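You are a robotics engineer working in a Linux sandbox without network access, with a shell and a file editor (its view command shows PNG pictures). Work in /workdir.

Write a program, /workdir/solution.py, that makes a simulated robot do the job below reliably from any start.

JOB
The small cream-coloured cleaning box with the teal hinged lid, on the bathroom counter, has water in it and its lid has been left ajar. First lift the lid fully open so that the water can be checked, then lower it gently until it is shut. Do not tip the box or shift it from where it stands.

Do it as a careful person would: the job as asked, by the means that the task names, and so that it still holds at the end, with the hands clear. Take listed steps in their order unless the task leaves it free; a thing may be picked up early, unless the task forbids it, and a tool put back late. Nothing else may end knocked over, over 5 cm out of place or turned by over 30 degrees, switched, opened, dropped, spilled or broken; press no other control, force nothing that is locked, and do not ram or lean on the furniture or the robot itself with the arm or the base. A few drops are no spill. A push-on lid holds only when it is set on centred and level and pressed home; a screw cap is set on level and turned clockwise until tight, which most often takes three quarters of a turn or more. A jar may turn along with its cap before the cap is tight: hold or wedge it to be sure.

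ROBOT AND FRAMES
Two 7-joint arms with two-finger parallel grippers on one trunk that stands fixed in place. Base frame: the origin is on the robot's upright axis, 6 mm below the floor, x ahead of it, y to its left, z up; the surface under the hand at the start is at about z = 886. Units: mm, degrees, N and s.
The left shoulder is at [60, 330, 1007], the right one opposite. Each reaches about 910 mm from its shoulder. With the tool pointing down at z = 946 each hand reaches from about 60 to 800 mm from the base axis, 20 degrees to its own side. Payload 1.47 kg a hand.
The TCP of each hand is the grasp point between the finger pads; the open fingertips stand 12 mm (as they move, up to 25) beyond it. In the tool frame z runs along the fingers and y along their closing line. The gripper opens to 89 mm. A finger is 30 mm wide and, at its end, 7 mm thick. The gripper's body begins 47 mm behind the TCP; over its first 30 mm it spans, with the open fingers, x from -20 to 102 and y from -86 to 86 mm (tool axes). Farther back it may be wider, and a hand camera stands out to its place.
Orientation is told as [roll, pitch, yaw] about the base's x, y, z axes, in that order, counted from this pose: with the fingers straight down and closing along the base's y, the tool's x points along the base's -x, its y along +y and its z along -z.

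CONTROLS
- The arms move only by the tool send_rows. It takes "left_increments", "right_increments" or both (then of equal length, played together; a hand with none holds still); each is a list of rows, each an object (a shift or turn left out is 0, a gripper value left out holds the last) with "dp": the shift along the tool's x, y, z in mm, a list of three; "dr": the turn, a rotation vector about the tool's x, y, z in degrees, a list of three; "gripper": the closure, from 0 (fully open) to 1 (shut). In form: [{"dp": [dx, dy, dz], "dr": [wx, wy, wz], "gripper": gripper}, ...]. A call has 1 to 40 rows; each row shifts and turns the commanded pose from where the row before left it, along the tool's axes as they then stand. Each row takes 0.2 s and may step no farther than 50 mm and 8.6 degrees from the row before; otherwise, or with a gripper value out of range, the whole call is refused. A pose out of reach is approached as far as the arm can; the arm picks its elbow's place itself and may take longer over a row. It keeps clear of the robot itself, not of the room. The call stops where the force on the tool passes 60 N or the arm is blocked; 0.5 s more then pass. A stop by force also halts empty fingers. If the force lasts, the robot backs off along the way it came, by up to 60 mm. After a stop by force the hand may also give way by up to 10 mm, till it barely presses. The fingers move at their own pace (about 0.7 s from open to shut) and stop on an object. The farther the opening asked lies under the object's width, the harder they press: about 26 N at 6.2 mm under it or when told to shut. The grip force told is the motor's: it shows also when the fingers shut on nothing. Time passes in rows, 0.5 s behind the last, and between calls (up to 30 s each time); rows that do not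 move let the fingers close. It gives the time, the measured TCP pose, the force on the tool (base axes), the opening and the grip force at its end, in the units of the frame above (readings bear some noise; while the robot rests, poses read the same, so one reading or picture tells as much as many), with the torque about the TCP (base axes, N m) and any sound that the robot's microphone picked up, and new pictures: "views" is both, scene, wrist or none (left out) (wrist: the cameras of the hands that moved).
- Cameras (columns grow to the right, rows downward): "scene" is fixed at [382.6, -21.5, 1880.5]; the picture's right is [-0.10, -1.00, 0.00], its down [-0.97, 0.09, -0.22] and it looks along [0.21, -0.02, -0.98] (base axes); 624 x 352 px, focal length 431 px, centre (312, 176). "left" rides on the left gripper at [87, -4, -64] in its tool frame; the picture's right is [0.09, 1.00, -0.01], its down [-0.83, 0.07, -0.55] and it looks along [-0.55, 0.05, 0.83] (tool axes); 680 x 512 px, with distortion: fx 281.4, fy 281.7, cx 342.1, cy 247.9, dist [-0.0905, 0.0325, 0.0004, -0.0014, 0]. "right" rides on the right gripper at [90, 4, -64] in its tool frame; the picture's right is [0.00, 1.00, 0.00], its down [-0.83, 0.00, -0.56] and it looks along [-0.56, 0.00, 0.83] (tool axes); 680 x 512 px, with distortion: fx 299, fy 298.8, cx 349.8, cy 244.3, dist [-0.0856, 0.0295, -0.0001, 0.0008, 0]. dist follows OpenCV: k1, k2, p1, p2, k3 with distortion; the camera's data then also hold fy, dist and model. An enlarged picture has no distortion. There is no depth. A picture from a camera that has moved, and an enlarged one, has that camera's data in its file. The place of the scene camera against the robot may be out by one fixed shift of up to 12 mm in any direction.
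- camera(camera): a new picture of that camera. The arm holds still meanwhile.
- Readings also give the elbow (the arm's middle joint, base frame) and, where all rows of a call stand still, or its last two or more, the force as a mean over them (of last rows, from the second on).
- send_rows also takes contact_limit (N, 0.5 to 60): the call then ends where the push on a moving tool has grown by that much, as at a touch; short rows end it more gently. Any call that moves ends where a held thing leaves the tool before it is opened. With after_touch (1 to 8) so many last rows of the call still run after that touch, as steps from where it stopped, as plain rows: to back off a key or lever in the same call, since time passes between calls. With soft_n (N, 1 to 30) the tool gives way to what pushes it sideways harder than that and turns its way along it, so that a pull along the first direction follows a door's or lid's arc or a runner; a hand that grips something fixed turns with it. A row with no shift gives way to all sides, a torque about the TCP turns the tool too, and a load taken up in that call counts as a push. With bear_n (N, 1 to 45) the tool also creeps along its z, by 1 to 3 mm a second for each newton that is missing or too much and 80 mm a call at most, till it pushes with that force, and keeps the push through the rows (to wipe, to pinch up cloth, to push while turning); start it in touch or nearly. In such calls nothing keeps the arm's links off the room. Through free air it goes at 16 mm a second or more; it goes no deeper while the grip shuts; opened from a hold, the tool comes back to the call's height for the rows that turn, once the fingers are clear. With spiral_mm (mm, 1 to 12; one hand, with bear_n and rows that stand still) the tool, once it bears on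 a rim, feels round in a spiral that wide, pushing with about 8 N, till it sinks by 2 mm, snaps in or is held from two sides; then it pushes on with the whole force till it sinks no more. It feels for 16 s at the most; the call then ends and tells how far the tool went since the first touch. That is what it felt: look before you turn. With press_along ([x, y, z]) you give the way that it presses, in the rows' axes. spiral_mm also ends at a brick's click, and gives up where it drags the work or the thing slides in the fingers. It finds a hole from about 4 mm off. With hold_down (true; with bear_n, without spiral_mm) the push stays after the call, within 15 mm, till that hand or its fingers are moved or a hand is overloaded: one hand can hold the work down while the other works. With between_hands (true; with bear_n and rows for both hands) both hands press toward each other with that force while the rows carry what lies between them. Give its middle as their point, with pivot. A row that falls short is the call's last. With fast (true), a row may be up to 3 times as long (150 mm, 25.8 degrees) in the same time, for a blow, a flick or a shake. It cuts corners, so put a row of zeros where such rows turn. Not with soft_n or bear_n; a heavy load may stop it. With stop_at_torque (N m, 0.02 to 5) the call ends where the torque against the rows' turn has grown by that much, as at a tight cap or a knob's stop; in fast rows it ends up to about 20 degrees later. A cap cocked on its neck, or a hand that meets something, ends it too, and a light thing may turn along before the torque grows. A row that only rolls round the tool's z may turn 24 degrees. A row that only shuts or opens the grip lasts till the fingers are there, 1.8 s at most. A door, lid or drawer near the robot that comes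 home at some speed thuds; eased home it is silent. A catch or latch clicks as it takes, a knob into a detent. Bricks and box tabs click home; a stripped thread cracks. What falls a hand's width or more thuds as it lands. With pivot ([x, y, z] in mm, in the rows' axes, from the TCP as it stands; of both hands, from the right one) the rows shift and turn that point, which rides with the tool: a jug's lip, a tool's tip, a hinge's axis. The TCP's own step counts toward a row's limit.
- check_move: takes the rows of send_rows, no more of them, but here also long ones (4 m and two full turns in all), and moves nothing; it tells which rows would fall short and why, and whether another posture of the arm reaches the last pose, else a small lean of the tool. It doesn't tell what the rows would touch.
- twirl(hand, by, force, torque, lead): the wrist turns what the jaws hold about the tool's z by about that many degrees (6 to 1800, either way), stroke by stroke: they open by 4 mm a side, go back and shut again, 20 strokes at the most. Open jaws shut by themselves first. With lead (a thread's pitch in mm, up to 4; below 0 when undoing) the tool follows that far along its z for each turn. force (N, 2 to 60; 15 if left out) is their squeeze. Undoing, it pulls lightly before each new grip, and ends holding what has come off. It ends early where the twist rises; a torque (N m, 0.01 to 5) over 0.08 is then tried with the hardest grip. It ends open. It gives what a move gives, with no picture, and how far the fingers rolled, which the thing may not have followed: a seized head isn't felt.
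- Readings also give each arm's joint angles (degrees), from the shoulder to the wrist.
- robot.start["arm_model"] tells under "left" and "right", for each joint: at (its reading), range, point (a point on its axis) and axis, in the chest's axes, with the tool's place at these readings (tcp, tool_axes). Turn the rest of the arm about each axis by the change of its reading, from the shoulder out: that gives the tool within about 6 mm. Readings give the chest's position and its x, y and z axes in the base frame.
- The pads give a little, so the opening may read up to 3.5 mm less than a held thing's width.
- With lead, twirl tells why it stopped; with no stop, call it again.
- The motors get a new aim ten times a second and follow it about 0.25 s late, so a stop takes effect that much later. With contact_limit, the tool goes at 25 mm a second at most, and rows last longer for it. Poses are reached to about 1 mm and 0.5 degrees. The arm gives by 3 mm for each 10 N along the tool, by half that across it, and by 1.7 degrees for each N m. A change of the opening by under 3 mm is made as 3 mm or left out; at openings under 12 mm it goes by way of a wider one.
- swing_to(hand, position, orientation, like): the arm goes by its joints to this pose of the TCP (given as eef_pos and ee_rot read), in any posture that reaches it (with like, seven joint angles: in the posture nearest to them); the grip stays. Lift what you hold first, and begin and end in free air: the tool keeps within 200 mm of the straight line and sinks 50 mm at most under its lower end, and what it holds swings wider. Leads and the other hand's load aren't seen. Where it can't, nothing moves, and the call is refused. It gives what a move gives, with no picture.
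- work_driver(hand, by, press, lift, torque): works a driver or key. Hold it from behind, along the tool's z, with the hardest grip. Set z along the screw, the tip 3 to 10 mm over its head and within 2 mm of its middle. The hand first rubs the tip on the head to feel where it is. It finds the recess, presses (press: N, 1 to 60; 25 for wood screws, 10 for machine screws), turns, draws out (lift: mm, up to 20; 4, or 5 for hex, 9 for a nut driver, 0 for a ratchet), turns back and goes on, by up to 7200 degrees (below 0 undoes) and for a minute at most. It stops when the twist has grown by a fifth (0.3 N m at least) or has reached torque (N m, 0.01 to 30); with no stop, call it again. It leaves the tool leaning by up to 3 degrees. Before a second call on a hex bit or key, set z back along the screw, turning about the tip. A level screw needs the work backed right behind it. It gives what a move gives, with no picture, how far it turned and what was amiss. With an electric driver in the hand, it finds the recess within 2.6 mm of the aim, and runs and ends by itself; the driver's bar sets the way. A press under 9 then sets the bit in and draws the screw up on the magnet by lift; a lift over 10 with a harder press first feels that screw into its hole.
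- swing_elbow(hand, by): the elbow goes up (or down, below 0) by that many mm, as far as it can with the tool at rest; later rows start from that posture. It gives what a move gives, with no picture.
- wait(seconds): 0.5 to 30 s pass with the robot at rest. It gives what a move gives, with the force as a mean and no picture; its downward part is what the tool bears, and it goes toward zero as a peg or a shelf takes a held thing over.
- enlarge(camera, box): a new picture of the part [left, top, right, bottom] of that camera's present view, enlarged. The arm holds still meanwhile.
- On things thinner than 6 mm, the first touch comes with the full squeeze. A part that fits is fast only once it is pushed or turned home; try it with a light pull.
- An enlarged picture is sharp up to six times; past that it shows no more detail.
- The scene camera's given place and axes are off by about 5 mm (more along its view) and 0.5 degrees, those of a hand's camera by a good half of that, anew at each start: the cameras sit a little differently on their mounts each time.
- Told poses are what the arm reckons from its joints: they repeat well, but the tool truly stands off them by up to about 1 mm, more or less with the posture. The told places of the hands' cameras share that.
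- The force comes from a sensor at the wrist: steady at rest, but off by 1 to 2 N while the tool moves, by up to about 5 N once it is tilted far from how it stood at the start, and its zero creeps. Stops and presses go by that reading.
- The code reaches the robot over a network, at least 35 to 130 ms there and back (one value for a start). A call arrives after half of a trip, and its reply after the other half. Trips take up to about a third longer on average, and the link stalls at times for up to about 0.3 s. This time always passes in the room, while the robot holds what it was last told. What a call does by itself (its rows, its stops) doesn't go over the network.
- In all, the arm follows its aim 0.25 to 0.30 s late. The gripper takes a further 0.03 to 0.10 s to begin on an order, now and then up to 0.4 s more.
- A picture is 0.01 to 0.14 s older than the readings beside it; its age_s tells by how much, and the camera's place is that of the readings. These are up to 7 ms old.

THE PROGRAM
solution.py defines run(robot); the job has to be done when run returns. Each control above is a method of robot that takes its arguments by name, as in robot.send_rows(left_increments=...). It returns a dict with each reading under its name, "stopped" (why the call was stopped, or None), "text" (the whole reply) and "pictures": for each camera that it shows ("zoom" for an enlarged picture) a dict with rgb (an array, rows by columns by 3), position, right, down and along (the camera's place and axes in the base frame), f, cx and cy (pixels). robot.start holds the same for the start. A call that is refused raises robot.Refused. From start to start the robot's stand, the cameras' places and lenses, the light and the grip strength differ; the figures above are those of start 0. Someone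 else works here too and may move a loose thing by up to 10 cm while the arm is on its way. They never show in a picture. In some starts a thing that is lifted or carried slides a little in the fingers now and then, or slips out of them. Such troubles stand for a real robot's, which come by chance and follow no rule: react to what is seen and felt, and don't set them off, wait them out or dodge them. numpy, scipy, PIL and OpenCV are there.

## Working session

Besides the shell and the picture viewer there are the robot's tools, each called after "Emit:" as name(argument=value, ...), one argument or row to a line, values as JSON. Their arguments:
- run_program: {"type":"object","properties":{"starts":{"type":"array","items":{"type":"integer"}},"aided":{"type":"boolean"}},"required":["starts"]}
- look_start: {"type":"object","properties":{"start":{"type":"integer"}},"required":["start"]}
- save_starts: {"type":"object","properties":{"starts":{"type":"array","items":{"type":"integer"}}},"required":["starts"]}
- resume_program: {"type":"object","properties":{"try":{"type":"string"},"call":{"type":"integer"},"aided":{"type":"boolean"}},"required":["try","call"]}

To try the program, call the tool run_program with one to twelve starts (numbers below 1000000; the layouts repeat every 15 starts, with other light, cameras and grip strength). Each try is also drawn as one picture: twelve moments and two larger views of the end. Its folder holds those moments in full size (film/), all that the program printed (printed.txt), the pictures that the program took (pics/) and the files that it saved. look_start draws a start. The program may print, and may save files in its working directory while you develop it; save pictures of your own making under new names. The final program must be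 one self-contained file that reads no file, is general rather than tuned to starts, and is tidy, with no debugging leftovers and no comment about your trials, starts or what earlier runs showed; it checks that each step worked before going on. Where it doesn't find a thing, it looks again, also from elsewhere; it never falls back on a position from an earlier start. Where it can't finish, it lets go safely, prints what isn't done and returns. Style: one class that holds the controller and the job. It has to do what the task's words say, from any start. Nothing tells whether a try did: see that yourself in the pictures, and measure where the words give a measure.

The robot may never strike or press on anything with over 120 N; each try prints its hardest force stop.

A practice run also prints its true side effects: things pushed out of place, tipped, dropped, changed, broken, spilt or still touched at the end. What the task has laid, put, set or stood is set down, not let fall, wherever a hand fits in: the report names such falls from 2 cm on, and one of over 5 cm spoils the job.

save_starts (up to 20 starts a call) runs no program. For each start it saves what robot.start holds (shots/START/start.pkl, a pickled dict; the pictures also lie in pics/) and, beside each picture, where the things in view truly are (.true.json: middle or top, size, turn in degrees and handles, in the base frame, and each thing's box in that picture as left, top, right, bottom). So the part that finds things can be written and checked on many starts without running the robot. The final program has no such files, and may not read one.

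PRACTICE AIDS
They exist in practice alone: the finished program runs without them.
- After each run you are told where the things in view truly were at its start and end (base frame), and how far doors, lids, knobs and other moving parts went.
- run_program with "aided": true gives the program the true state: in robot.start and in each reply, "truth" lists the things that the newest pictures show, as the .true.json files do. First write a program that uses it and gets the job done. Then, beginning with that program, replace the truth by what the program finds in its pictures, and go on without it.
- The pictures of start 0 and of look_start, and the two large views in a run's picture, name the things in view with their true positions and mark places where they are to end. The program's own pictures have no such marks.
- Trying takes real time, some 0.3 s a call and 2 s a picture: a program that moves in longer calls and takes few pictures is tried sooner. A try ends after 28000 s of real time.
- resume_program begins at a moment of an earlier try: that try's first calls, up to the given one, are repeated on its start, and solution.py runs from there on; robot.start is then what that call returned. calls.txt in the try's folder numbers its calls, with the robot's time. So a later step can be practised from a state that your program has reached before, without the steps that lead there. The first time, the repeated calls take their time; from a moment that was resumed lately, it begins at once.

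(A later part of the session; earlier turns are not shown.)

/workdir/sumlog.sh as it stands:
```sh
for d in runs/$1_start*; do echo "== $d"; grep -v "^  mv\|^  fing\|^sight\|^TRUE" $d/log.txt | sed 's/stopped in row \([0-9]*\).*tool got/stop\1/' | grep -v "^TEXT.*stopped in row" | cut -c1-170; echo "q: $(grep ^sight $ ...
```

Emit:
run_program(
  starts=[105,106,108,57],
  aided=true,
)

```text
start 105: the program ran to its end; ended at 279 s after 147 calls; force stops 0; side effects: none; picture: runs/028_start105/film.png
truly, at the start (base frame, mm): ultrasonic cleaner lid middle [632.0, -42.0, 1021.0], turned to 25.0 degrees (shut 0.0, open 98.0); dental retainer middle [472.0, 100.0, 890.0], turned -13.0 degrees; toothbrush middle [487.0, 233.0, 894.0], turned -95.0 degrees; ultraviolet steriliser start button middle [567.0, 176.0, 918.0], slid to -0.0 (shut 0.0, open 3.0); spectacles middle [452.0, -42.0, 906.0], turned -79.0 degrees; toothbrush middle [522.0, 273.0, 894.0], turned -90.0 degrees; steriliser lid middle [636.0, 258.0, 935.0], turned to -0.0 degrees (shut 0.0, open 100.0); ultrasonic cleaner start button middle [539.0, -93.0, 933.0], slid to -0.0 (shut 0.0, open 3.0); ultraviolet steriliser plug middle [745.0, 123.0, 1041.0], turned -92.0 degrees; ultraviolet steriliser middle [617.0, 259.0, 908.0], turned -92.0 degrees; ultrasonic cleaner middle [602.0, -41.0, 938.0], turned -92.0 degrees
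truly, at the end (base frame, mm): ultrasonic cleaner lid middle [627.0, -42.0, 995.0], turned to -0.0 degrees (shut 0.0, open 98.0); tablet middle [409.0, -310.0, 892.0], turned -151.0 degrees; tablet middle [429.0, -325.0, 892.0], turned 65.0 degrees; pill dish middle [425.0, -311.0, 891.0], turned -43.0 degrees; tablet middle [434.0, -301.0, 892.0], turned -43.0 degrees; toothbrush head middle [663.0, 467.0, 1093.0], turned -92.0 degrees; rinsing cup middle [474.0, -462.0, 923.0], turned 57.0 degrees; facial steamer switch middle [548.0, -313.0, 930.0], slid to 0.0 (shut 0.0, open 12.0); tooth mug middle [520.0, 463.0, 931.0], turned -2.0 degrees; toothbrush middle [487.0, 233.0, 894.0], turned -95.0 degrees; silver bangle middle [469.0, -202.0, 890.0], turned -6.0 degrees; toothbrush middle [522.0, 273.0, 894.0], turned -90.0 degrees; electric toothbrush button middle [649.0, 468.0, 1013.0], slid to -0.0 (shut 0.0, open 3.0); facial steamer middle [602.0, -301.0, 971.0], turned -92.0 degrees
truly, parts that move: ultrasonic cleaner lid turns from 0 (shut) to 98 (open) degrees: 25 at the start, -0 to 98 on the way, -0 at the end; ultraviolet steriliser start button slides from 0 (shut) to 3 (open) mm: -0 at the start, -0 to -0 on the way, -0 at the end; steriliser lid turns from 0 (shut) to 100 (open) degrees: -0 at the start, -0 to -0 on the way, -0 at the end; ultrasonic cleaner start button slides from 0 (shut) to 3 (open) mm: -0 at the start, -0 to -0 on the way, -0 at the end; electric toothbrush button slides from 0 (shut) to 3 (open) mm: -0 at the start, -0 to -0 on the way, -0 at the end; facial steamer switch slides from 0 (shut) to 12 (open) mm: 0 at the start, 0 to 0 on the way, 0 at the end; face wash bottle flip lid turns from 0 (shut) to 150 (open) degrees: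 -0 at the start, -0 to -0 on the way, -0 at the end; hand lotion pump bottle pump slides from 0 (shut) to 12 (open) mm: -0 at the start, -0 to -0 on the way, -0 at the end
Done: the lid was opened fully and then shut, silently.

start 106: the program ran to its end; ended at 275 s after 147 calls; force stops 0; side effects: none; picture: runs/028_start106/film.png
truly, at the start (base frame, mm): ultrasonic cleaner lid middle [659.0, 5.0, 1010.0], turned to 25.0 degrees (shut 0.0, open 98.0); dental retainer middle [474.0, 136.0, 879.0], turned -43.0 degrees; spectacles middle [487.0, -8.0, 895.0], turned -81.0 degrees; ultraviolet steriliser start button middle [593.0, 223.0, 906.0], slid to -0.0 (shut 0.0, open 3.0); toothbrush middle [475.0, 327.0, 882.0], turned -62.0 degrees; ultrasonic cleaner start button middle [565.0, -46.0, 921.0], slid to -0.0 (shut 0.0, open 3.0); toothbrush middle [548.0, 319.0, 882.0], turned -90.0 degrees; ultrasonic cleaner middle [629.0, 6.0, 926.0], turned -92.0 degrees; ultraviolet steriliser plug middle [771.0, 170.0, 1029.0], turned -92.0 degrees
truly, at the end (base frame, mm): ultrasonic cleaner lid middle [654.0, 5.0, 983.0], turned to -0.0 degrees (shut 0.0, open 98.0); rinsing cup middle [509.0, -394.0, 914.0], turned -3.0 degrees; toothbrush middle [475.0, 327.0, 882.0], turned -62.0 degrees; tablet middle [480.0, -270.0, 880.0], turned 41.0 degrees; tablet middle [486.0, -297.0, 880.0], turned -67.0 degrees; pill dish middle [489.0, -280.0, 880.0], turned 41.0 degrees; tablet middle [504.0, -278.0, 880.0], turned 149.0 degrees; facial steamer switch middle [575.0, -266.0, 918.0], slid to 0.0 (shut 0.0, open 12.0); silver bangle middle [465.0, -165.0, 878.0], turned -40.0 degrees; toothbrush middle [548.0, 319.0, 882.0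], turned -90.0 degrees
truly, parts that move: ultrasonic cleaner lid turns from 0 (shut) to 98 (open) degrees: 25 at the start, -0 to 98 on the way, -0 at the end; ultraviolet steriliser start button slides from 0 (shut) to 3 (open) mm: -0 at the start, -0 to -0 on the way, -0 at the end; ultrasonic cleaner start button slides from 0 (shut) to 3 (open) mm: -0 at the start, -0 to -0 on the way, -0 at the end; facial steamer switch slides from 0 (shut) to 12 (open) mm: 0 at the start, 0 to 0 on the way, 0 at the end; face wash bottle flip lid turns from 0 (shut) to 150 (open) degrees: -0 at the start, -0 to -0 on the way, -0 at the end; steriliser lid turns from 0 (shut) to 100 (open) degrees: -0 at the start, -0 to -0 on the way, -0 at the end; heat guard spray pump slides from 0 (shut) to 6 (open) mm: -0 at the start, -0 to -0 on the way, -0 at the end; hand lotion pump bottle pump slides from 0 (shut) to 12 (open) mm: -0 at the start, -0 to -0 on the way, -0 at the end
Done: the lid was opened fully and then shut, silently.

start 108: the program ran to its end; ended at 287 s after 156 calls; force stops 0; side effects: none; picture: runs/028_start108/film.png
truly, at the start (base frame, mm): ultrasonic cleaner lid middle [707.0, -10.0, 1024.0], turned to 25.0 degrees (shut 0.0, open 98.0); hand cream tube middle [533.0, 162.0, 971.0], turned 179.0 degrees; spectacles middle [518.0, -30.0, 909.0], turned -54.0 degrees; tablet middle [549.0, -288.0, 894.0], turned -139.0 degrees; dental retainer middle [536.0, 79.0, 893.0], turned -34.0 degrees; silver bangle middle [577.0, -168.0, 892.0], turned 1.0 degrees; tablet middle [570.0, -275.0, 894.0], turned -31.0 degrees; pill dish middle [564.0, -286.0, 894.0], turned -31.0 degrees
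truly, at the end (base frame, mm): ultrasonic cleaner lid middle [702.0, -11.0, 997.0], turned to -0.0 degrees (shut 0.0, open 98.0); toothbrush middle [523.0, 312.0, 896.0], turned -105.0 degrees; tooth mug middle [565.0, 487.0, 938.0], turned 1.0 degrees; hand cream tube middle [533.0, 162.0, 971.0], turned 179.0 degrees; tablet middle [549.0, -288.0, 894.0], turned -139.0 degrees; toothbrush head middle [707.0, 500.0, 1095.0], turned -89.0 degrees; rinsing cup middle [594.0, -390.0, 924.0], turned 4.0 degrees; pill dish middle [564.0, -286.0, 894.0], turned -31.0 degrees; tablet middle [570.0, -298.0, 894.0], turned 77.0 degrees; tablet middle [570.0, -275.0, 894.0], turned -31.0 degrees
truly, parts that move: ultrasonic cleaner lid turns from 0 (shut) to 98 (open) degrees: 25 at the start, -0 to 98 on the way, -0 at the end; ultrasonic cleaner start button slides from 0 (shut) to 3 (open) mm: -0 at the start, -0 to -0 on the way, -0 at the end; face wash bottle flip lid turns from 0 (shut) to 150 (open) degrees: -0 at the start, -0 to -0 on the way, -0 at the end; facial steamer switch slides from 0 (shut) to 12 (open) mm: 0 at the start, 0 to 0 on the way, 0 at the end; ultraviolet steriliser start button slides from 0 (shut) to 3 (open) mm: -0 at the start, -0 to -0 on the way, -0 at the end; heat guard spray pump slides from 0 (shut) to 6 (open) mm: -0 at the start, -0 to -0 on the way, -0 at the end
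Done: the lid was opened fully and then shut, silently.

start 57: the program ran to its end; ended at 281 s after 149 calls; force stops 0; side effects: none; picture: runs/028_start57/film.png
truly, at the start (base frame, mm): ultrasonic cleaner lid middle [663.0, 80.0, 1021.0], turned to 25.0 degrees (shut 0.0, open 98.0); spectacles middle [500.0, 76.0, 906.0], turned -73.0 degrees; tablet middle [497.0, -161.0, 891.0], turned 41.0 degrees; dental retainer middle [469.0, 232.0, 890.0], turned -4.0 degrees; ultrasonic cleaner start button middle [575.0, 19.0, 932.0], slid to -0.0 (shut 0.0, open 3.0); pill dish middle [505.0, -171.0, 891.0], turned 41.0 degrees; tablet middle [503.0, -187.0, 891.0], turned -67.0 degrees; silver bangle middle [540.0, -84.0, 889.0], turned 4.0 degrees; tablet middle [520.0, -170.0, 891.0], turned 149.0 degrees; toothbrush middle [457.0, 386.0, 893.0], turned -83.0 degrees; ultraviolet steriliser start button middle [574.0, 290.0, 917.0], slid to -0.0 (shut 0.0, open 3.0); facial steamer switch middle [608.0, -198.0, 930.0], slid to 0.0 (shut 0.0, open 12.0)
truly, at the end (base frame, mm): ultrasonic cleaner lid middle [658.0, 80.0, 994.0], turned to -0.0 degrees (shut 0.0, open 98.0); toothbrush middle [457.0, 386.0, 893.0], turned -83.0 degrees; dental retainer middle [469.0, 232.0, 890.0], turned -4.0 degrees; toothbrush middle [519.0, 381.0, 893.0], turned -84.0 degrees; rinsing cup middle [577.0, -301.0, 922.0], turned 5.0 degrees; ultraviolet steriliser start button middle [574.0, 290.0, 917.0], slid to -0.0 (shut 0.0, open 3.0); tablet middle [503.0, -187.0, 891.0], turned -67.0 degrees; tablet middle [497.0, -161.0, 891.0], turned 41.0 degrees; pill dish middle [505.0, -171.0, 891.0], turned 41.0 degrees; tablet middle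 [520.0, -170.0, 891.0], turned 149.0 degrees; toothbrush head middle [637.0, 589.0, 1092.0], turned -86.0 degrees; tooth mug middle [496.0, 570.0, 933.0], turned 4.0 degrees
truly, parts that move: ultrasonic cleaner lid turns from 0 (shut) to 98 (open) degrees: 25 at the start, -0 to 98 on the way, -0 at the end; ultrasonic cleaner start button slides from 0 (shut) to 3 (open) mm: -0 at the start, -0 to -0 on the way, -0 at the end; ultraviolet steriliser start button slides from 0 (shut) to 3 (open) mm: -0 at the start, -0 to -0 on the way, -0 at the end; facial steamer switch slides from 0 (shut) to 12 (open) mm: 0 at the start, 0 to 0 on the way, 0 at the end; steriliser lid turns from 0 (shut) to 100 (open) degrees: -0 at the start, -0 to -0 on the way, -0 at the end; heat guard spray pump slides from 0 (shut) to 6 (open) mm: -0 at the start, -0 to -0 on the way, -0 at the end; face wash bottle flip lid turns from 0 (shut) to 150 (open) degrees: -0 at the start, -0 to -0 on the way, -0 at the end
Done: the lid was opened fully and then shut, silently.
```

```bash
cd /workdir && cp core.py solution.py; r=$(ls runs | tail -1 | cut -c1-3); bash sumlog.sh $r | grep -v "^INPLACE True\|^q:" | cut -c1-170; grep -h "^TRUE" runs/${r}_start57/log.txt
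```

```text
== runs/028_start105
SURVEY [-0.6 -0.3 -0.4  0.3 -0.3] scale 1.0 slope 45.0 right 9.2
FEEL True 0.09 [0.3 0.4 0.3 0.2 0.2 0.2 0.3 0.3 0.2 0.3 1.2 3.2] went 10.3
SURVEY [ 0.  -0.6 -1.7  0.2 -0.4] scale 1.0 slope 45.0 right 68.5
FEEL True 0.09 [ 0.1  0.  -0.1 -0.   0.   0.   0.   0.1  0.4  2.6] went 9.1
SURVEY [-0.6 -0.8 -1.   0.2 -0. ] scale 1.0 slope 45.0 right 128.0
END [  0.   0.   0.   0. -25.]
SURVEY [-0.3 -0.7 -1.   0.2 -0. ] scale 1.0 slope 45.0 right 139.4
SURVEY [-0.2 -0.3 -0.5  0.3 -0.2] scale 1.0 slope 45.0 right 161.0
FEEL True 0.19 [ 0.3  0.2  0.2  0.  -0.1  0.  -0.1  0.1  0.1  0.1  2.6] went 9.8
SURVEY [ 0.  -0.5 -1.6  0.2 -0.3] scale 1.0 slope 45.0 right 217.5
FEEL True 0.19 [ 0.1  0.   0.1  0.   0.1  0.2  0.2 -0.   1.6  3.8] went 8.3
SURVEY [-0.7 -0.9 -0.9  0.2 -0. ] scale 1.0 slope 45.0 right 274.9
END2 [  0.   0.   0.   0. -25.] False
== runs/028_start106
SURVEY [-0.9 -1.3  0.5 -0.4  0.1] scale 1.0 slope 45.0 left 9.1
FEEL True 0.01 [ 0.2  0.3 -0.1 -0.   0.3  0.2  0.4  0.1  0.1  0.   2.4] went 10.5
SURVEY [-0.8 -1.1 -0.  -0.3 -0.5] scale 1.0 slope 45.0 left 65.3
FEEL True 0.01 [0.3 0.1 0.2 0.2 0.2 0.2 0.2 0.2 1.  2.7] went 8.9
SURVEY [-1.  -0.9 -0.3 -0.3  0.2] scale 1.0 slope 45.0 left 124.2
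END [  0.   0.   0.   0. -25.]
SURVEY [-1.4 -0.9 -0.1 -0.4  0.2] scale 1.0 slope 45.0 left 135.5
SURVEY [-1.4 -1.   0.8 -0.4  0. ] scale 1.0 slope 45.0 left 156.5
FEEL True 0.66 [0.4 0.3 0.3 0.6 0.4 0.4 0.5 0.4 0.5 0.2 1.2 3. ] went 10.5
SURVEY [-0.7 -1.  -0.1 -0.3 -0.8] scale 1.0 slope 45.0 left 214.7
FEEL True 0.66 [-0.   0.1  0.2  0.1  0.   0.1  0.1 -0.1  1.2  3.4] went 8.4
SURVEY [-0.8 -1.1  0.  -0.4  0.2] scale 1.0 slope 45.0 left 270.9
END2 [  0.   0.   0.   0. -25.] False
== runs/028_start108
SURVEY [-0.1 -2.1  2.2 -0.5 -0. ] scale 1.0 slope 45.0 right 10.1
FEEL True 0.2 [0.2 0.1 0.2 0.2 0.2 0.1 0.1 0.2 0.2 0.6 3.4] went 9.9
SURVEY [ 0.3 -2.   1.5 -0.4 -0.4] scale 1.0 slope 39.0 right 68.1
FEEL True 0.2 [-0.  -0.   0.1  0.   0.   0.1  0.1  0.   0.3  2.5] went 8.9
SURVEY [-0.3 -2.5  1.9 -0.5  0.1] scale 1.0 slope 39.0 right 129.7
END [  0.   0.   0.   0. -25.]
SURVEY [-0.3 -2.2  1.1 -0.4  0. ] scale 1.0 slope 39.0 right 142.0
SURVEY [-0.2 -2.2  1.9 -0.4  0. ] scale 1.0 slope 39.0 right 164.4
FEEL True 0.2 [-0.   0.   0.   0.  -0.  -0.  -0.   0.  -0.   0.1  3.8] went 10.9
SURVEY [ 0.3 -2.1  0.8 -0.4 -0.3] scale 1.0 slope 39.0 right 222.6
FEEL True 0.2 [-0.  -0.  -0.1 -0.1  0.  -0.1 -0.   0.   1.   2.5] went 8.7
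SURVEY [ 0.1 -2.3  0.8 -0.4  0.1] scale 1.0 slope 39.0 right 282.5
END2 [  0.   0.   0.   0. -25.] False
== runs/028_start57
SURVEY [ 0.4  1.4  1.9  0.3 -0.1] scale 1.0 slope 45.0 left 9.6
FEEL True 1.4 [1.8 1.9 1.5 1.7 1.5 1.8 1.4 1.8 1.5 3. ] went 9.7
SURVEY [ 0.4  1.   1.4  0.2 -1. ] scale 1.0 slope 45.0 left 63.6
FEEL True 1.4 [ 0.3  0.1  0.1  0.2  0.2 -0.8  0.   0.1  0.   0.9  2.9  4.1] went 10.1
SURVEY [ 0.2  1.   1.2  0.2 -0. ] scale 1.0 slope 45.0 left 127.5
END [  0.   0.   0.   0. -25.]
SURVEY [ 0.4  0.7  0.9  0.2 -0.1] scale 1.0 slope 45.0 left 138.7
SURVEY [ 0.4  1.1  1.7  0.3 -0.1] scale 1.0 slope 45.0 left 159.9
FEEL True 1.4 [1.8 1.6 1.9 1.6 1.9 1.6 1.7 1.6 2.  1.9 3.2] went 10.0
SURVEY [ 0.5  1.2  1.5  0.3 -1.1] scale 1.0 slope 45.0 left 215.6
FEEL True 1.4 [ 0.3  0.   0.2  0.1  0.2  0.2  0.   0.3 -0.6  0.4  2.8  4.2] went 9.7
SURVEY [ 0.3  1.   1.   0.2 -0.1] scale 1.0 slope 45.0 left 276.8
END2 [  0.   0.   0.   0. -25.] False
TRUE [(98.0, [720.0, 84.0, 996.0], None, None), (None, None, 0, [885.0, 990.0])]
TRUE [(-0.0, [720.0, 84.0, 996.0], None, None), (None, None, 0, [885.0, 990.0])]
TRUE [(98.0, [720.0, 84.0, 996.0], None, None), (None, None, 0, [885.0, 990.0])]
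TRUE [(-0.0, [720.0, 84.0, 996.0], None, None), (None, None, 0, [885.0, 990.0])]
```

```bash
cd /workdir && cp core.py solution.py && cp core.py final.py && sed -n 30,165p solution.py && grep -n "truth\|open(\|pickle" solution.py; ls runs | grep -c "start2[01][0-9]$"
```

```text
    # Shut fingers: how far they stand beyond the TCP, and half their width.
    FINGER_TIP, FINGER_HALF = 25.0, 15.0
    # How steeply the fingers point below the horizontal to steer the lid, and to seat it.
    SLOPE, SEATING_SLOPE = 45.0, 60.0
    # The viewpoint: x and z of the TCP in the box frame, and the fingers' slope.
    VIEW = (-190.0, 210.0, 68.0)
    # The push that stops a move before the box can slide, and what each attempt may add to it.
    GUARD, ALLOWANCES = 2.0, (0.0, 0.5, 1.0, 1.5)
    # Rows that stand still, over which the force is averaged.
    PAUSE = ({},) * 4
    SIDE = {"left": 1.0, "right": -1.0}

    def __init__(self, robot):
        self.robot = robot
        self.reading = robot.start
        self.hand = self.idle_hand = None
        self.box = None
        self.scale = 1.0
        self.camera_error = np.zeros(3)
        self.far_slope = self.SLOPE
        self.hinge_drag = 0.0
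        self.allowance = 0.0
        self.at_lid = False
        self.heard_thud = False

    # ------------------------------------------------------------------ the job

    def run(self):
        left_to_do = "the lid has been neither opened fully nor shut"
        try:
            self.find_box(self.robot.start["pictures"].values())
            self.survey()
            self.work_lid(self.lift_lid, self.FULLY_OPEN, tolerance=3.0)
            left_to_do = "the lid has been opened fully but is not shut"
            self.reading = self.robot.wait(seconds=2.0)  # the water lies open to view
            self.work_lid(self.lower_lid, 0.0, tolerance=1.5)
            manner = "with a thud on the way" if self.heard_thud else "silently"
            print(f"Done: the lid was opened fully and then shut, {manner}.")
        except (RuntimeError, self.robot.Refused) as trouble:
            print(f"Not done: {left_to_do} ({trouble}).")
        try:
            self.let_go()
            if self.hand:
                self.park(self.hand)
        except (RuntimeError, self.robot.Refused) as trouble:
            print(f"The hand could not be drawn back all the way ({trouble}).")

    def work_lid(self, stroke, goal, tolerance):
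        """Repeat a stroke until both touch and camera put the lid at the goal angle."""
        for self.allowance in self.ALLOWANCES:
            self.fit_slope_to_reach()
            felt = stroke()
            self.let_go()
            self.survey()
            if felt and abs(self.box[4] - goal) < tolerance:
                self.box[4] = goal
                return
        raise RuntimeError(f"it stands at {self.box[4]:.0f} degrees")

    def lift_lid(self):
        """Reach under the tab and push the lid up. True if its end stop was felt."""
        first = min(self.box[4] - 4.0, self.FULLY_OPEN - 8.0)
        if first < 17.5:
            self.widen_gap(first)
            return False
        place, axes = self.lifting_pose(first)
        under = place + 14.0 * axes[:, 0], axes
        midway = max(first, self.FULLY_OPEN - 18.0)
        if not (self.approach(under) and self.glide([under, (place, axes)])
                and self.glide(self.arc(self.lifting_pose, first, midway), load=2.5)):
            return False

        # Easing off the lid shows how much of the push is only the hinge's drag.
        loaded = self.resting_force()
        if not self.glide([self.lifting_pose(midway - 2.0)], load=2.5):
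            return False
        free = self.resting_force()
        self.hinge_drag = max(self.hinge_drag, (free - loaded) @ self.lid_normal(midway))

        last_arc = self.arc(self.lifting_pose, midway - 2.0, self.FULLY_OPEN - 5.0)
        return (self.glide(last_arc, 10.0, self.hinge_drag)
                and self.feel_end(self.lid_normal(self.FULLY_OPEN), free, push=1.2))

    def widen_gap(self, first):
        """Raise a nearly shut lid by the end of its tab, to make room for the fingers."""
        def pose_at(angle):  # sliding outward, the fingers cannot wedge
            return self.lifting_pose(angle, overlap=np.interp(angle, [first, 28.0], [11.0, 7.0]))

        if self.approach(pose_at(first)) and self.glide([pose_at(first)]):
            self.glide(self.arc(pose_at, first, 28.0), load=2.5)

    def lower_lid(self):
        """Reach over the tab and bring the lid down slowly. True if its seat was felt."""
        first = self.box[4] + 4.5
        place, axes = self.lowering_pose(first)
        over = place + [0.0, 0.0, 14.0], axes
        nearly = min(first, 12.0)
        return (self.approach(over) and self.glide([over, (place, axes)])
                and self.glide(self.arc(self.lowering_pose, first, nearly), load=3.0)
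                and self.glide(self.arc(self.lowering_pose, nearly, 3.5), 10.0, self.hinge_drag)
                and self.feel_end(-self.lid_normal(0.0), self.resting_force(), push=2.2))

    def feel_end(self, onward, before, push):
        """Creep on by millimetres until the force has grown by `push` more than drag explains.

        The arm makes no smaller step, and in a row of the usual length even that one can
        thud the lid home. So the idle hand sways in free air, which draws the row out.
        """
        for count in range(19):
            step = {"dp": (self.pose(self.hand)[1].T @ onward).tolist()}
            sway = {"dp": [0.0, 20.0 * (-1) ** count, 0.0]}
            self.send({self.hand: [step, *self.PAUSE], self.idle_hand: [sway, *self.PAUSE]},
                      contact_limit=3.0 * self.GUARD)
            growth = (before - self.force()) @ onward
            if self.reading["stopped"] or growth > self.hinge_drag + self.allowance + push:
                return True
        return False

    def approach(self, pose):
        """Stop short of a pose and, if the box is still where it was, shut the fingers."""
        if not self.move(self.hand, [self.drawn_back(pose, 50.0)], speed=100.0):
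            return False
        if not self.still_in_place():
            return False
        self.set_fingers(shut=True)
        self.at_lid = True
        return True

    def let_go(self):
        """Slide the fingers lengthwise away from the lid."""
        if self.at_lid:
            self.move(self.hand, [self.drawn_back(self.pose(self.hand), 50.0)], speed=40.0)
            self.at_lid = False

    # ------------------------------------------------- where the fingers belong

0
```

Emit:
run_program(
  starts=[200,201,202,203,204,205,206,207],
)

```text
start 200: the program ran to its end; ended at 130 s after 64 calls; force stops 0; side effects: none; picture: runs/029_start200/film.png
truly, at the start (base frame, mm): ultrasonic cleaner lid middle [646.0, -60.0, 1022.0], turned to 25.0 degrees (shut 0.0, open 98.0); dental retainer middle [463.0, 66.0, 891.0], turned -13.0 degrees; silver bangle middle [489.0, -198.0, 890.0], turned 0.0 degrees; toothbrush middle [498.0, 232.0, 894.0], turned -98.0 degrees; tablet middle [439.0, -346.0, 893.0], turned -131.0 degrees; tablet middle [460.0, -329.0, 893.0], turned -23.0 degrees; ultrasonic cleaner start button middle [550.0, -108.0, 933.0], slid to -0.0 (shut 0.0, open 3.0); ultraviolet steriliser start button middle [589.0, 160.0, 918.0], slid to -0.0 (shut 0.0, open 3.0); spectacles middle [483.0, -58.0, 907.0], turned -84.0 degrees; pill dish middle [455.0, -341.0, 892.0], turned -23.0 degrees; facial steamer switch middle [551.0, -328.0, 931.0], slid to 0.0 (shut 0.0, open 12.0); tablet middle [463.0, -354.0, 893.0], turned 85.0 degrees; toothbrush middle [547.0, 258.0, 894.0], turned -92.0 degrees; steriliser lid middle [660.0, 240.0, 936.0], turned to -0.0 degrees (shut 0.0, open 100.0); ultraviolet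 steriliser plug middle [764.0, 101.0, 1041.0], turned -94.0 degrees; facial steamer middle [606.0, -318.0, 972.0], turned -94.0 degrees
truly, at the end (base frame, mm): ultrasonic cleaner lid middle [641.0, -60.0, 995.0], turned to -0.0 degrees (shut 0.0, open 98.0); tablet middle [439.0, -346.0, 893.0], turned -131.0 degrees; pill dish middle [455.0, -341.0, 892.0], turned -23.0 degrees; tablet middle [460.0, -329.0, 893.0], turned -23.0 degrees; tablet middle [463.0, -354.0, 893.0], turned 85.0 degrees; facial steamer switch middle [551.0, -328.0, 931.0], slid to 0.0 (shut 0.0, open 12.0); rinsing cup middle [491.0, -464.0, 922.0], turned -42.0 degrees; tooth mug middle [552.0, 449.0, 937.0], turned -4.0 degrees; toothbrush middle [498.0, 232.0, 894.0], turned -98.0 degrees; toothbrush head middle [695.0, 447.0, 1094.0], turned -94.0 degrees; silver bangle middle [489.0, -198.0, 890.0], turned 0.0 degrees; toothbrush middle [547.0, 258.0, 894.0], turned -92.0 degrees; facial steamer middle [606.0, -318.0, 972.0], turned -94.0 degrees
truly, parts that move: ultrasonic cleaner lid turns from 0 (shut) to 98 (open) degrees: 25 at the start, 0 to 98 on the way, -0 at the end; ultrasonic cleaner start button slides from 0 (shut) to 3 (open) mm: -0 at the start, -0 to -0 on the way, -0 at the end; ultraviolet steriliser start button slides from 0 (shut) to 3 (open) mm: -0 at the start, -0 to -0 on the way, -0 at the end; facial steamer switch slides from 0 (shut) to 12 (open) mm: 0 at the start, 0 to 0 on the way, 0 at the end; steriliser lid turns from 0 (shut) to 100 (open) degrees: -0 at the start, -0 to -0 on the way, -0 at the end; heat guard spray pump slides from 0 (shut) to 6 (open) mm: -0 at the start, -0 to -0 on the way, -0 at the end; face wash bottle flip lid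 turns from 0 (shut) to 150 (open) degrees: -0 at the start, -0 to -0 on the way, -0 at the end
Done: the lid was opened fully and then shut, silently.

start 201: the program ran to its end; ended at 130 s after 66 calls; force stops 0; side effects: none; picture: runs/029_start201/film.png
truly, at the start (base frame, mm): ultrasonic cleaner lid middle [703.0, 89.0, 1021.0], turned to 25.0 degrees (shut 0.0, open 98.0); spectacles middle [506.0, 35.0, 906.0], turned -65.0 degrees; silver bangle middle [568.0, -92.0, 890.0], turned 2.0 degrees; dental retainer middle [499.0, 174.0, 890.0], turned 29.0 degrees; ultrasonic cleaner start button middle [617.0, 26.0, 933.0], slid to -0.0 (shut 0.0, open 3.0); tablet middle [565.0, -173.0, 891.0], turned 25.0 degrees; toothbrush middle [473.0, 381.0, 894.0], turned -67.0 degrees; tablet middle [564.0, -197.0, 891.0], turned -83.0 degrees; pill dish middle [570.0, -183.0, 891.0], turned 25.0 degrees
truly, at the end (base frame, mm): ultrasonic cleaner lid middle [698.0, 88.0, 995.0], turned to -0.0 degrees (shut 0.0, open 98.0); rinsing cup middle [532.0, -305.0, 926.0], turned 21.0 degrees; toothbrush middle [473.0, 381.0, 894.0], turned -67.0 degrees; toothbrush middle [552.0, 386.0, 894.0], turned -83.0 degrees; dental retainer middle [499.0, 174.0, 890.0], turned 29.0 degrees; ultraviolet steriliser start button middle [609.0, 296.0, 918.0], slid to -0.0 (shut 0.0, open 3.0)
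truly, parts that move: ultrasonic cleaner lid turns from 0 (shut) to 98 (open) degrees: 25 at the start, -0 to 98 on the way, -0 at the end; ultrasonic cleaner start button slides from 0 (shut) to 3 (open) mm: -0 at the start, -0 to -0 on the way, -0 at the end; ultraviolet steriliser start button slides from 0 (shut) to 3 (open) mm: -0 at the start, -0 to -0 on the way, -0 at the end; steriliser lid turns from 0 (shut) to 100 (open) degrees: -0 at the start, -0 to -0 on the way, -0 at the end; face wash bottle flip lid turns from 0 (shut) to 150 (open) degrees: -0 at the start, -0 to -0 on the way, -0 at the end; facial steamer switch slides from 0 (shut) to 12 (open) mm: 0 at the start, 0 to 0 on the way, 0 at the end; make-up wipe pack lid turns from 0 (shut) to 140 (open) degrees: -0 at the start, -0 to -0 on the way, -0 at the end; heat guard spray pump slides from 0 (shut) to 6 (open) mm: -0 at the start, -0 to -0 on the way, -0 at the end
Done: the lid was opened fully and then shut, silently.

start 202: the program ran to its end; ended at 129 s after 65 calls; force stops 0; side effects: none; picture: runs/029_start202/film.png
truly, at the start (base frame, mm): ultrasonic cleaner lid middle [698.0, 135.0, 1008.0], turned to 25.0 degrees (shut 0.0, open 98.0); face mist spray pump middle [499.0, 330.0, 1048.0], slid to -0.0 (shut 0.0, open 6.0); spectacles middle [485.0, 104.0, 894.0], turned -114.0 degrees; tablet middle [549.0, -159.0, 879.0], turned -123.0 degrees; tablet middle [568.0, -139.0, 879.0], turned -15.0 degrees; pill dish middle [564.0, -153.0, 879.0], turned -15.0 degrees; silver bangle middle [581.0, -34.0, 877.0], turned 6.0 degrees; ultrasonic cleaner start button middle [613.0, 70.0, 920.0], slid to -0.0 (shut 0.0, open 3.0); tablet middle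 [574.0, -164.0, 879.0], turned 93.0 degrees
truly, at the end (base frame, mm): ultrasonic cleaner lid middle [693.0, 134.0, 982.0], turned to -0.0 degrees (shut 0.0, open 98.0); face mist spray pump middle [499.0, 330.0, 1048.0], slid to -0.0 (shut 0.0, open 6.0); face mist spray middle [499.0, 330.0, 948.0], turned 47.0 degrees; toothbrush middle [449.0, 389.0, 880.0], turned -94.0 degrees; dental retainer middle [494.0, 228.0, 877.0], turned 6.0 degrees; rinsing cup middle [578.0, -274.0, 911.0], turned 18.0 degrees
truly, parts that move: ultrasonic cleaner lid turns from 0 (shut) to 98 (open) degrees: 25 at the start, -0 to 98 on the way, -0 at the end; face mist spray pump slides from 0 (shut) to 6 (open) mm: -0 at the start, -0 to -0 on the way, -0 at the end; ultrasonic cleaner start button slides from 0 (shut) to 3 (open) mm: -0 at the start, -0 to -0 on the way, -0 at the end; ultraviolet steriliser start button slides from 0 (shut) to 3 (open) mm: -0 at the start, -0 to -0 on the way, -0 at the end; face wash bottle flip lid turns from 0 (shut) to 150 (open) degrees: -0 at the start, -0 to -0 on the way, -0 at the end; steriliser lid turns from 0 (shut) to 100 (open) degrees: -0 at the start, -0 to -0 on the way, -0 at the end; facial steamer switch slides from 0 (shut) to 12 (open) mm: 0 at the start, 0 to 0 on the way, 0 at the end; heat guard spray pump slides from 0 (shut) to 6 (open) mm: -0 at the start, -0 to -0 on the way, -0 at the end
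Done: the lid was opened fully and then shut, silently.

start 203: the program ran to its end; ended at 128 s after 65 calls; force stops 0; side effects: none; picture: runs/029_start203/film.png
truly, at the start (base frame, mm): ultrasonic cleaner lid middle [666.0, 71.0, 1009.0], turned to 25.0 degrees (shut 0.0, open 98.0); tablet middle [481.0, -218.0, 879.0], turned 53.0 degrees; pill dish middle [491.0, -226.0, 879.0], turned 53.0 degrees; tablet middle [504.0, -221.0, 879.0], turned 161.0 degrees; tablet middle [492.0, -240.0, 879.0], turned -55.0 degrees; spectacles middle [506.0, 34.0, 894.0], turned -95.0 degrees; ultrasonic cleaner start button middle [581.0, 6.0, 921.0], slid to -0.0 (shut 0.0, open 3.0); silver bangle middle [568.0, -99.0, 878.0], turned 14.0 degrees; rinsing cup middle [573.0, -281.0, 911.0], turned 45.0 degrees; facial steamer switch middle [624.0, -209.0, 918.0], slid to 0.0 (shut 0.0, open 12.0)
truly, at the end (base frame, mm): ultrasonic cleaner lid middle [661.0, 71.0, 983.0], turned to -0.0 degrees (shut 0.0, open 98.0); toothbrush middle [444.0, 331.0, 882.0], turned -71.0 degrees; tablet middle [492.0, -240.0, 879.0], turned -55.0 degrees; tablet middle [481.0, -218.0, 879.0], turned 53.0 degrees; toothbrush head middle [617.0, 579.0, 1081.0], turned -83.0 degrees; toothbrush middle [508.0, 365.0, 882.0], turned -81.0 degrees; pill dish middle [491.0, -226.0, 879.0], turned 53.0 degrees; tablet middle [504.0, -221.0, 879.0], turned 161.0 degrees; ultraviolet steriliser start button middle [567.0, 277.0, 906.0], slid to -0.0 (shut 0.0, open 3.0); rinsing cup middle [573.0, -281.0, 911.0], turned 45.0 degrees; tooth mug middle [476.0, 553.0, 919.0], turned 7.0 degrees
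truly, parts that move: ultrasonic cleaner lid turns from 0 (shut) to 98 (open) degrees: 25 at the start, -0 to 98 on the way, -0 at the end; ultrasonic cleaner start button slides from 0 (shut) to 3 (open) mm: -0 at the start, -0 to -0 on the way, -0 at the end; facial steamer switch slides from 0 (shut) to 12 (open) mm: 0 at the start, 0 to 0 on the way, 0 at the end; face wash bottle flip lid turns from 0 (shut) to 150 (open) degrees: -0 at the start, -0 to -0 on the way, -0 at the end; ultraviolet steriliser start button slides from 0 (shut) to 3 (open) mm: -0 at the start, -0 to -0 on the way, -0 at the end; hand lotion pump bottle pump slides from 0 (shut) to 12 (open) mm: -0 at the start, -0 to -0 on the way, -0 at the end; heat guard spray pump slides from 0 (shut) to 6 (open) mm: -0 at the start, -0 to -0 on the way, -0 at the end; steriliser lid turns from 0 (shut) to 100 (open) degrees: -0 at the start, -0 to -0 on the way, -0 at the end
Done: the lid was opened fully and then shut, silently.

start 204: the program ran to its end; ended at 134 s after 67 calls; force stops 0; side effects: none; picture: runs/029_start204/film.png
truly, at the start (base frame, mm): ultrasonic cleaner lid middle [632.0, 44.0, 1013.0], turned to 25.0 degrees (shut 0.0, open 98.0); silver bangle middle [466.0, -120.0, 881.0], turned -43.0 degrees; spectacles middle [464.0, 18.0, 898.0], turned -74.0 degrees; ultrasonic cleaner start button middle [541.0, -12.0, 924.0], slid to -0.0 (shut 0.0, open 3.0)
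truly, at the end (base frame, mm): ultrasonic cleaner lid middle [627.0, 44.0, 986.0], turned to -0.0 degrees (shut 0.0, open 98.0); toothbrush middle [426.0, 300.0, 886.0], turned -120.0 degrees; rinsing cup middle [503.0, -378.0, 915.0], turned -6.0 degrees; tablet middle [502.0, -289.0, 883.0], turned -91.0 degrees; toothbrush middle [504.0, 353.0, 886.0], turned -87.0 degrees; tablet middle [507.0, -263.0, 883.0], turned 17.0 degrees; toothbrush head middle [633.0, 554.0, 1085.0], turned -89.0 degrees; facial steamer switch middle [563.0, -231.0, 922.0], slid to 0.0 (shut 0.0, open 12.0); pill dish middle [511.0, -276.0, 883.0], turned 17.0 degrees; ultraviolet steriliser start button middle [554.0, 258.0, 909.0], slid to -0.0 (shut 0.0, open 3.0); tablet middle [525.0, -280.0, 883.0], turned 125.0 degrees; tooth mug middle [491.0, 542.0, 928.0], turned 1.0 degrees; dental retainer middle [472.0, 181.0, 882.0], turned -8.0 degrees; steriliser lid middle [618.0, 344.0, 927.0], turned to -0.0 degrees (shut 0.0, open 100.0); silver bangle middle [466.0, -120.0, 881.0], turned -43.0 degrees
truly, parts that move: ultrasonic cleaner lid turns from 0 (shut) to 98 (open) degrees: 25 at the start, -0 to 98 on the way, -0 at the end; ultrasonic cleaner start button slides from 0 (shut) to 3 (open) mm: -0 at the start, -0 to -0 on the way, -0 at the end; facial steamer switch slides from 0 (shut) to 12 (open) mm: 0 at the start, 0 to 0 on the way, 0 at the end; face wash bottle flip lid turns from 0 (shut) to 150 (open) degrees: -0 at the start, -0 to -0 on the way, -0 at the end; ultraviolet steriliser start button slides from 0 (shut) to 3 (open) mm: -0 at the start, -0 to -0 on the way, -0 at the end; hand lotion pump bottle pump slides from 0 (shut) to 12 (open) mm: -0 at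 the start, -0 to -0 on the way, -0 at the end; heat guard spray pump slides from 0 (shut) to 6 (open) mm: -0 at the start, -0 to -0 on the way, -0 at the end; steriliser lid turns from 0 (shut) to 100 (open) degrees: -0 at the start, -0 to -0 on the way, -0 at the end
Done: the lid was opened fully and then shut, silently.

start 205: the program ran to its end; ended at 129 s after 65 calls; force stops 0; side effects: none; picture: runs/029_start205/film.png
truly, at the start (base frame, mm): ultrasonic cleaner lid middle [669.0, 79.0, 1011.0], turned to 25.0 degrees (shut 0.0, open 98.0); spectacles middle [489.0, 84.0, 896.0], turned -61.0 degrees; dental retainer middle [501.0, 221.0, 880.0], turned 36.0 degrees; tablet middle [499.0, -197.0, 881.0], turned -113.0 degrees; tablet middle [513.0, -177.0, 881.0], turned -5.0 degrees; silver bangle middle [531.0, -92.0, 879.0], turned 10.0 degrees; pill dish middle [512.0, -189.0, 880.0], turned -5.0 degrees
truly, at the end (base frame, mm): ultrasonic cleaner lid middle [664.0, 79.0, 984.0], turned to -0.0 degrees (shut 0.0, open 98.0); rinsing cup middle [520.0, -336.0, 913.0], turned 22.0 degrees; toothbrush middle [490.0, 413.0, 883.0], turned -83.0 degrees; toothbrush middle [523.0, 379.0, 883.0], turned -84.0 degrees; tablet middle [499.0, -197.0, 881.0], turned -113.0 degrees; dental retainer middle [501.0, 221.0, 880.0], turned 36.0 degrees; ultraviolet steriliser start button middle [579.0, 288.0, 907.0], slid to -0.0 (shut 0.0, open 3.0); pill dish middle [512.0, -189.0, 880.0], turned -5.0 degrees; tablet middle [522.0, -198.0, 881.0], turned 103.0 degrees; tablet middle [513.0, -177.0, 881.0], turned -5.0 degrees; toothbrush head middle [640.0, 588.0, 1082.0], turned -86.0 degrees
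truly, parts that move: ultrasonic cleaner lid turns from 0 (shut) to 98 (open) degrees: 25 at the start, -0 to 98 on the way, -0 at the end; heat guard spray pump slides from 0 (shut) to 6 (open) mm: -0 at the start, -0 to -0 on the way, -0 at the end; ultrasonic cleaner start button slides from 0 (shut) to 3 (open) mm: -0 at the start, -0 to -0 on the way, -0 at the end; ultraviolet steriliser start button slides from 0 (shut) to 3 (open) mm: -0 at the start, -0 to -0 on the way, -0 at the end; face wash bottle flip lid turns from 0 (shut) to 150 (open) degrees: -0 at the start, -0 to -0 on the way, -0 at the end; facial steamer switch slides from 0 (shut) to 12 (open) mm: 0 at the start, 0 to 0 on the way, 0 at the end; steriliser lid turns from 0 (shut) to 100 (open) degrees: -0 at the start, -0 to -0 on the way, -0 at the end; make-up wipe pack lid turns from 0 (shut) to 140 (open) degrees: -0 at the start, -0 to -0 on the way, -0 at the end
Done: the lid was opened fully and then shut, silently.

start 206: the program ran to its end; ended at 129 s after 66 calls; force stops 0; side effects: none; picture: runs/029_start206/film.png
truly, at the start (base frame, mm): ultrasonic cleaner lid middle [642.0, 129.0, 1015.0], turned to 25.0 degrees (shut 0.0, open 98.0); tablet middle [502.0, -167.0, 885.0], turned -136.0 degrees; silver bangle middle [506.0, -59.0, 883.0], turned 2.0 degrees; tablet middle [522.0, -153.0, 885.0], turned -28.0 degrees; pill dish middle [516.0, -164.0, 885.0], turned -28.0 degrees; tablet middle [522.0, -176.0, 885.0], turned 80.0 degrees; facial steamer switch middle [602.0, -152.0, 924.0], slid to 0.0 (shut 0.0, open 12.0); spectacles middle [455.0, 92.0, 900.0], turned -51.0 degrees; ultrasonic cleaner start button middle [558.0,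 63.0, 926.0], slid to -0.0 (shut 0.0, open 3.0); rinsing cup middle [546.0, -278.0, 919.0], turned -38.0 degrees; facial steamer middle [654.0, -132.0, 965.0], turned -83.0 degrees; ultrasonic cleaner plug middle [764.0, 2.0, 1034.0], turned -83.0 degrees
truly, at the end (base frame, mm): ultrasonic cleaner lid middle [638.0, 128.0, 988.0], turned to -0.0 degrees (shut 0.0, open 98.0); toothbrush middle [392.0, 431.0, 888.0], turned -94.0 degrees; dental retainer middle [463.0, 249.0, 884.0], turned -51.0 degrees; ultraviolet steriliser start button middle [543.0, 333.0, 911.0], slid to -0.0 (shut 0.0, open 3.0); rinsing cup middle [546.0, -278.0, 919.0], turned -38.0 degrees; toothbrush middle [483.0, 422.0, 888.0], turned -81.0 degrees; steriliser lid middle [597.0, 425.0, 929.0], turned to -0.0 degrees (shut 0.0, open 100.0); tablet middle [502.0, -167.0, 885.0], turned -136.0 degrees; ultraviolet steriliser middle [578.0, 423.0, 901.0], turned -83.0 degrees
truly, parts that move: ultrasonic cleaner lid turns from 0 (shut) to 98 (open) degrees: 25 at the start, -0 to 98 on the way, -0 at the end; facial steamer switch slides from 0 (shut) to 12 (open) mm: 0 at the start, 0 to 0 on the way, 0 at the end; ultrasonic cleaner start button slides from 0 (shut) to 3 (open) mm: -0 at the start, -0 to -0 on the way, -0 at the end; ultraviolet steriliser start button slides from 0 (shut) to 3 (open) mm: -0 at the start, -0 to -0 on the way, -0 at the end; steriliser lid turns from 0 (shut) to 100 (open) degrees: -0 at the start, -0 to -0 on the way, -0 at the end; heat guard spray pump slides from 0 (shut) to 6 (open) mm: -0 at the start, -0 to -0 on the way, -0 at the end; face wash bottle flip lid turns from 0 (shut) to 150 (open) degrees: -0 at the start, -0 to -0 on the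 way, -0 at the end
Done: the lid was opened fully and then shut, silently.

start 207: the program ran to its end; ended at 133 s after 65 calls; force stops 0; side effects: none; picture: runs/029_start207/film.png
truly, at the start (base frame, mm): ultrasonic cleaner lid middle [663.0, 80.0, 1021.0], turned to 25.0 degrees (shut 0.0, open 98.0); dental retainer middle [469.0, 232.0, 890.0], turned -4.0 degrees; spectacles middle [500.0, 76.0, 906.0], turned -73.0 degrees; tablet middle [497.0, -161.0, 891.0], turned 41.0 degrees; ultraviolet steriliser start button middle [574.0, 290.0, 917.0], slid to -0.0 (shut 0.0, open 3.0); pill dish middle [505.0, -171.0, 891.0], turned 41.0 degrees; tablet middle [503.0, -187.0, 891.0], turned -67.0 degrees; ultrasonic cleaner start button middle [575.0, 19.0, 932.0], slid to -0.0 (shut 0.0, open 3.0); toothbrush middle [457.0, 386.0, 893.0], turned -83.0 degrees; tablet middle [520.0, -170.0, 891.0], turned 149.0 degrees; silver bangle middle [540.0, -84.0, 889.0], turned 4.0 degrees; toothbrush middle [519.0, 381.0, 893.0], turned -84.0 degrees; facial steamer switch middle [608.0, -198.0, 930.0], slid to 0.0 (shut 0.0, open 12.0)
truly, at the end (base frame, mm): ultrasonic cleaner lid middle [658.0, 80.0, 994.0], turned to -0.0 degrees (shut 0.0, open 98.0); toothbrush middle [457.0, 386.0, 893.0], turned -83.0 degrees; dental retainer middle [469.0, 232.0, 890.0], turned -4.0 degrees; toothbrush middle [519.0, 381.0, 893.0], turned -84.0 degrees; ultraviolet steriliser start button middle [574.0, 290.0, 917.0], slid to -0.0 (shut 0.0, open 3.0); rinsing cup middle [577.0, -301.0, 922.0], turned 5.0 degrees; tablet middle [503.0, -187.0, 891.0], turned -67.0 degrees; tablet middle [497.0, -161.0, 891.0], turned 41.0 degrees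; pill dish middle [505.0, -171.0, 891.0], turned 41.0 degrees; tablet middle [520.0, -170.0, 891.0], turned 149.0 degrees
truly, parts that move: ultrasonic cleaner lid turns from 0 (shut) to 98 (open) degrees: 25 at the start, -0 to 98 on the way, -0 at the end; ultraviolet steriliser start button slides from 0 (shut) to 3 (open) mm: -0 at the start, -0 to -0 on the way, -0 at the end; ultrasonic cleaner start button slides from 0 (shut) to 3 (open) mm: -0 at the start, -0 to -0 on the way, -0 at the end; facial steamer switch slides from 0 (shut) to 12 (open) mm: 0 at the start, 0 to 0 on the way, 0 at the end; heat guard spray pump slides from 0 (shut) to 6 (open) mm: -0 at the start, -0 to -0 on the way, -0 at the end; face wash bottle flip lid turns from 0 (shut) to 150 (open) degrees: -0 at the start, -0 to -0 on the way, -0 at the end; steriliser lid turns from 0 (shut) to 100 (open) degrees: -0 at the start, -0 to -0 on the way, -0 at the end
Done: the lid was opened fully and then shut, silently.
```

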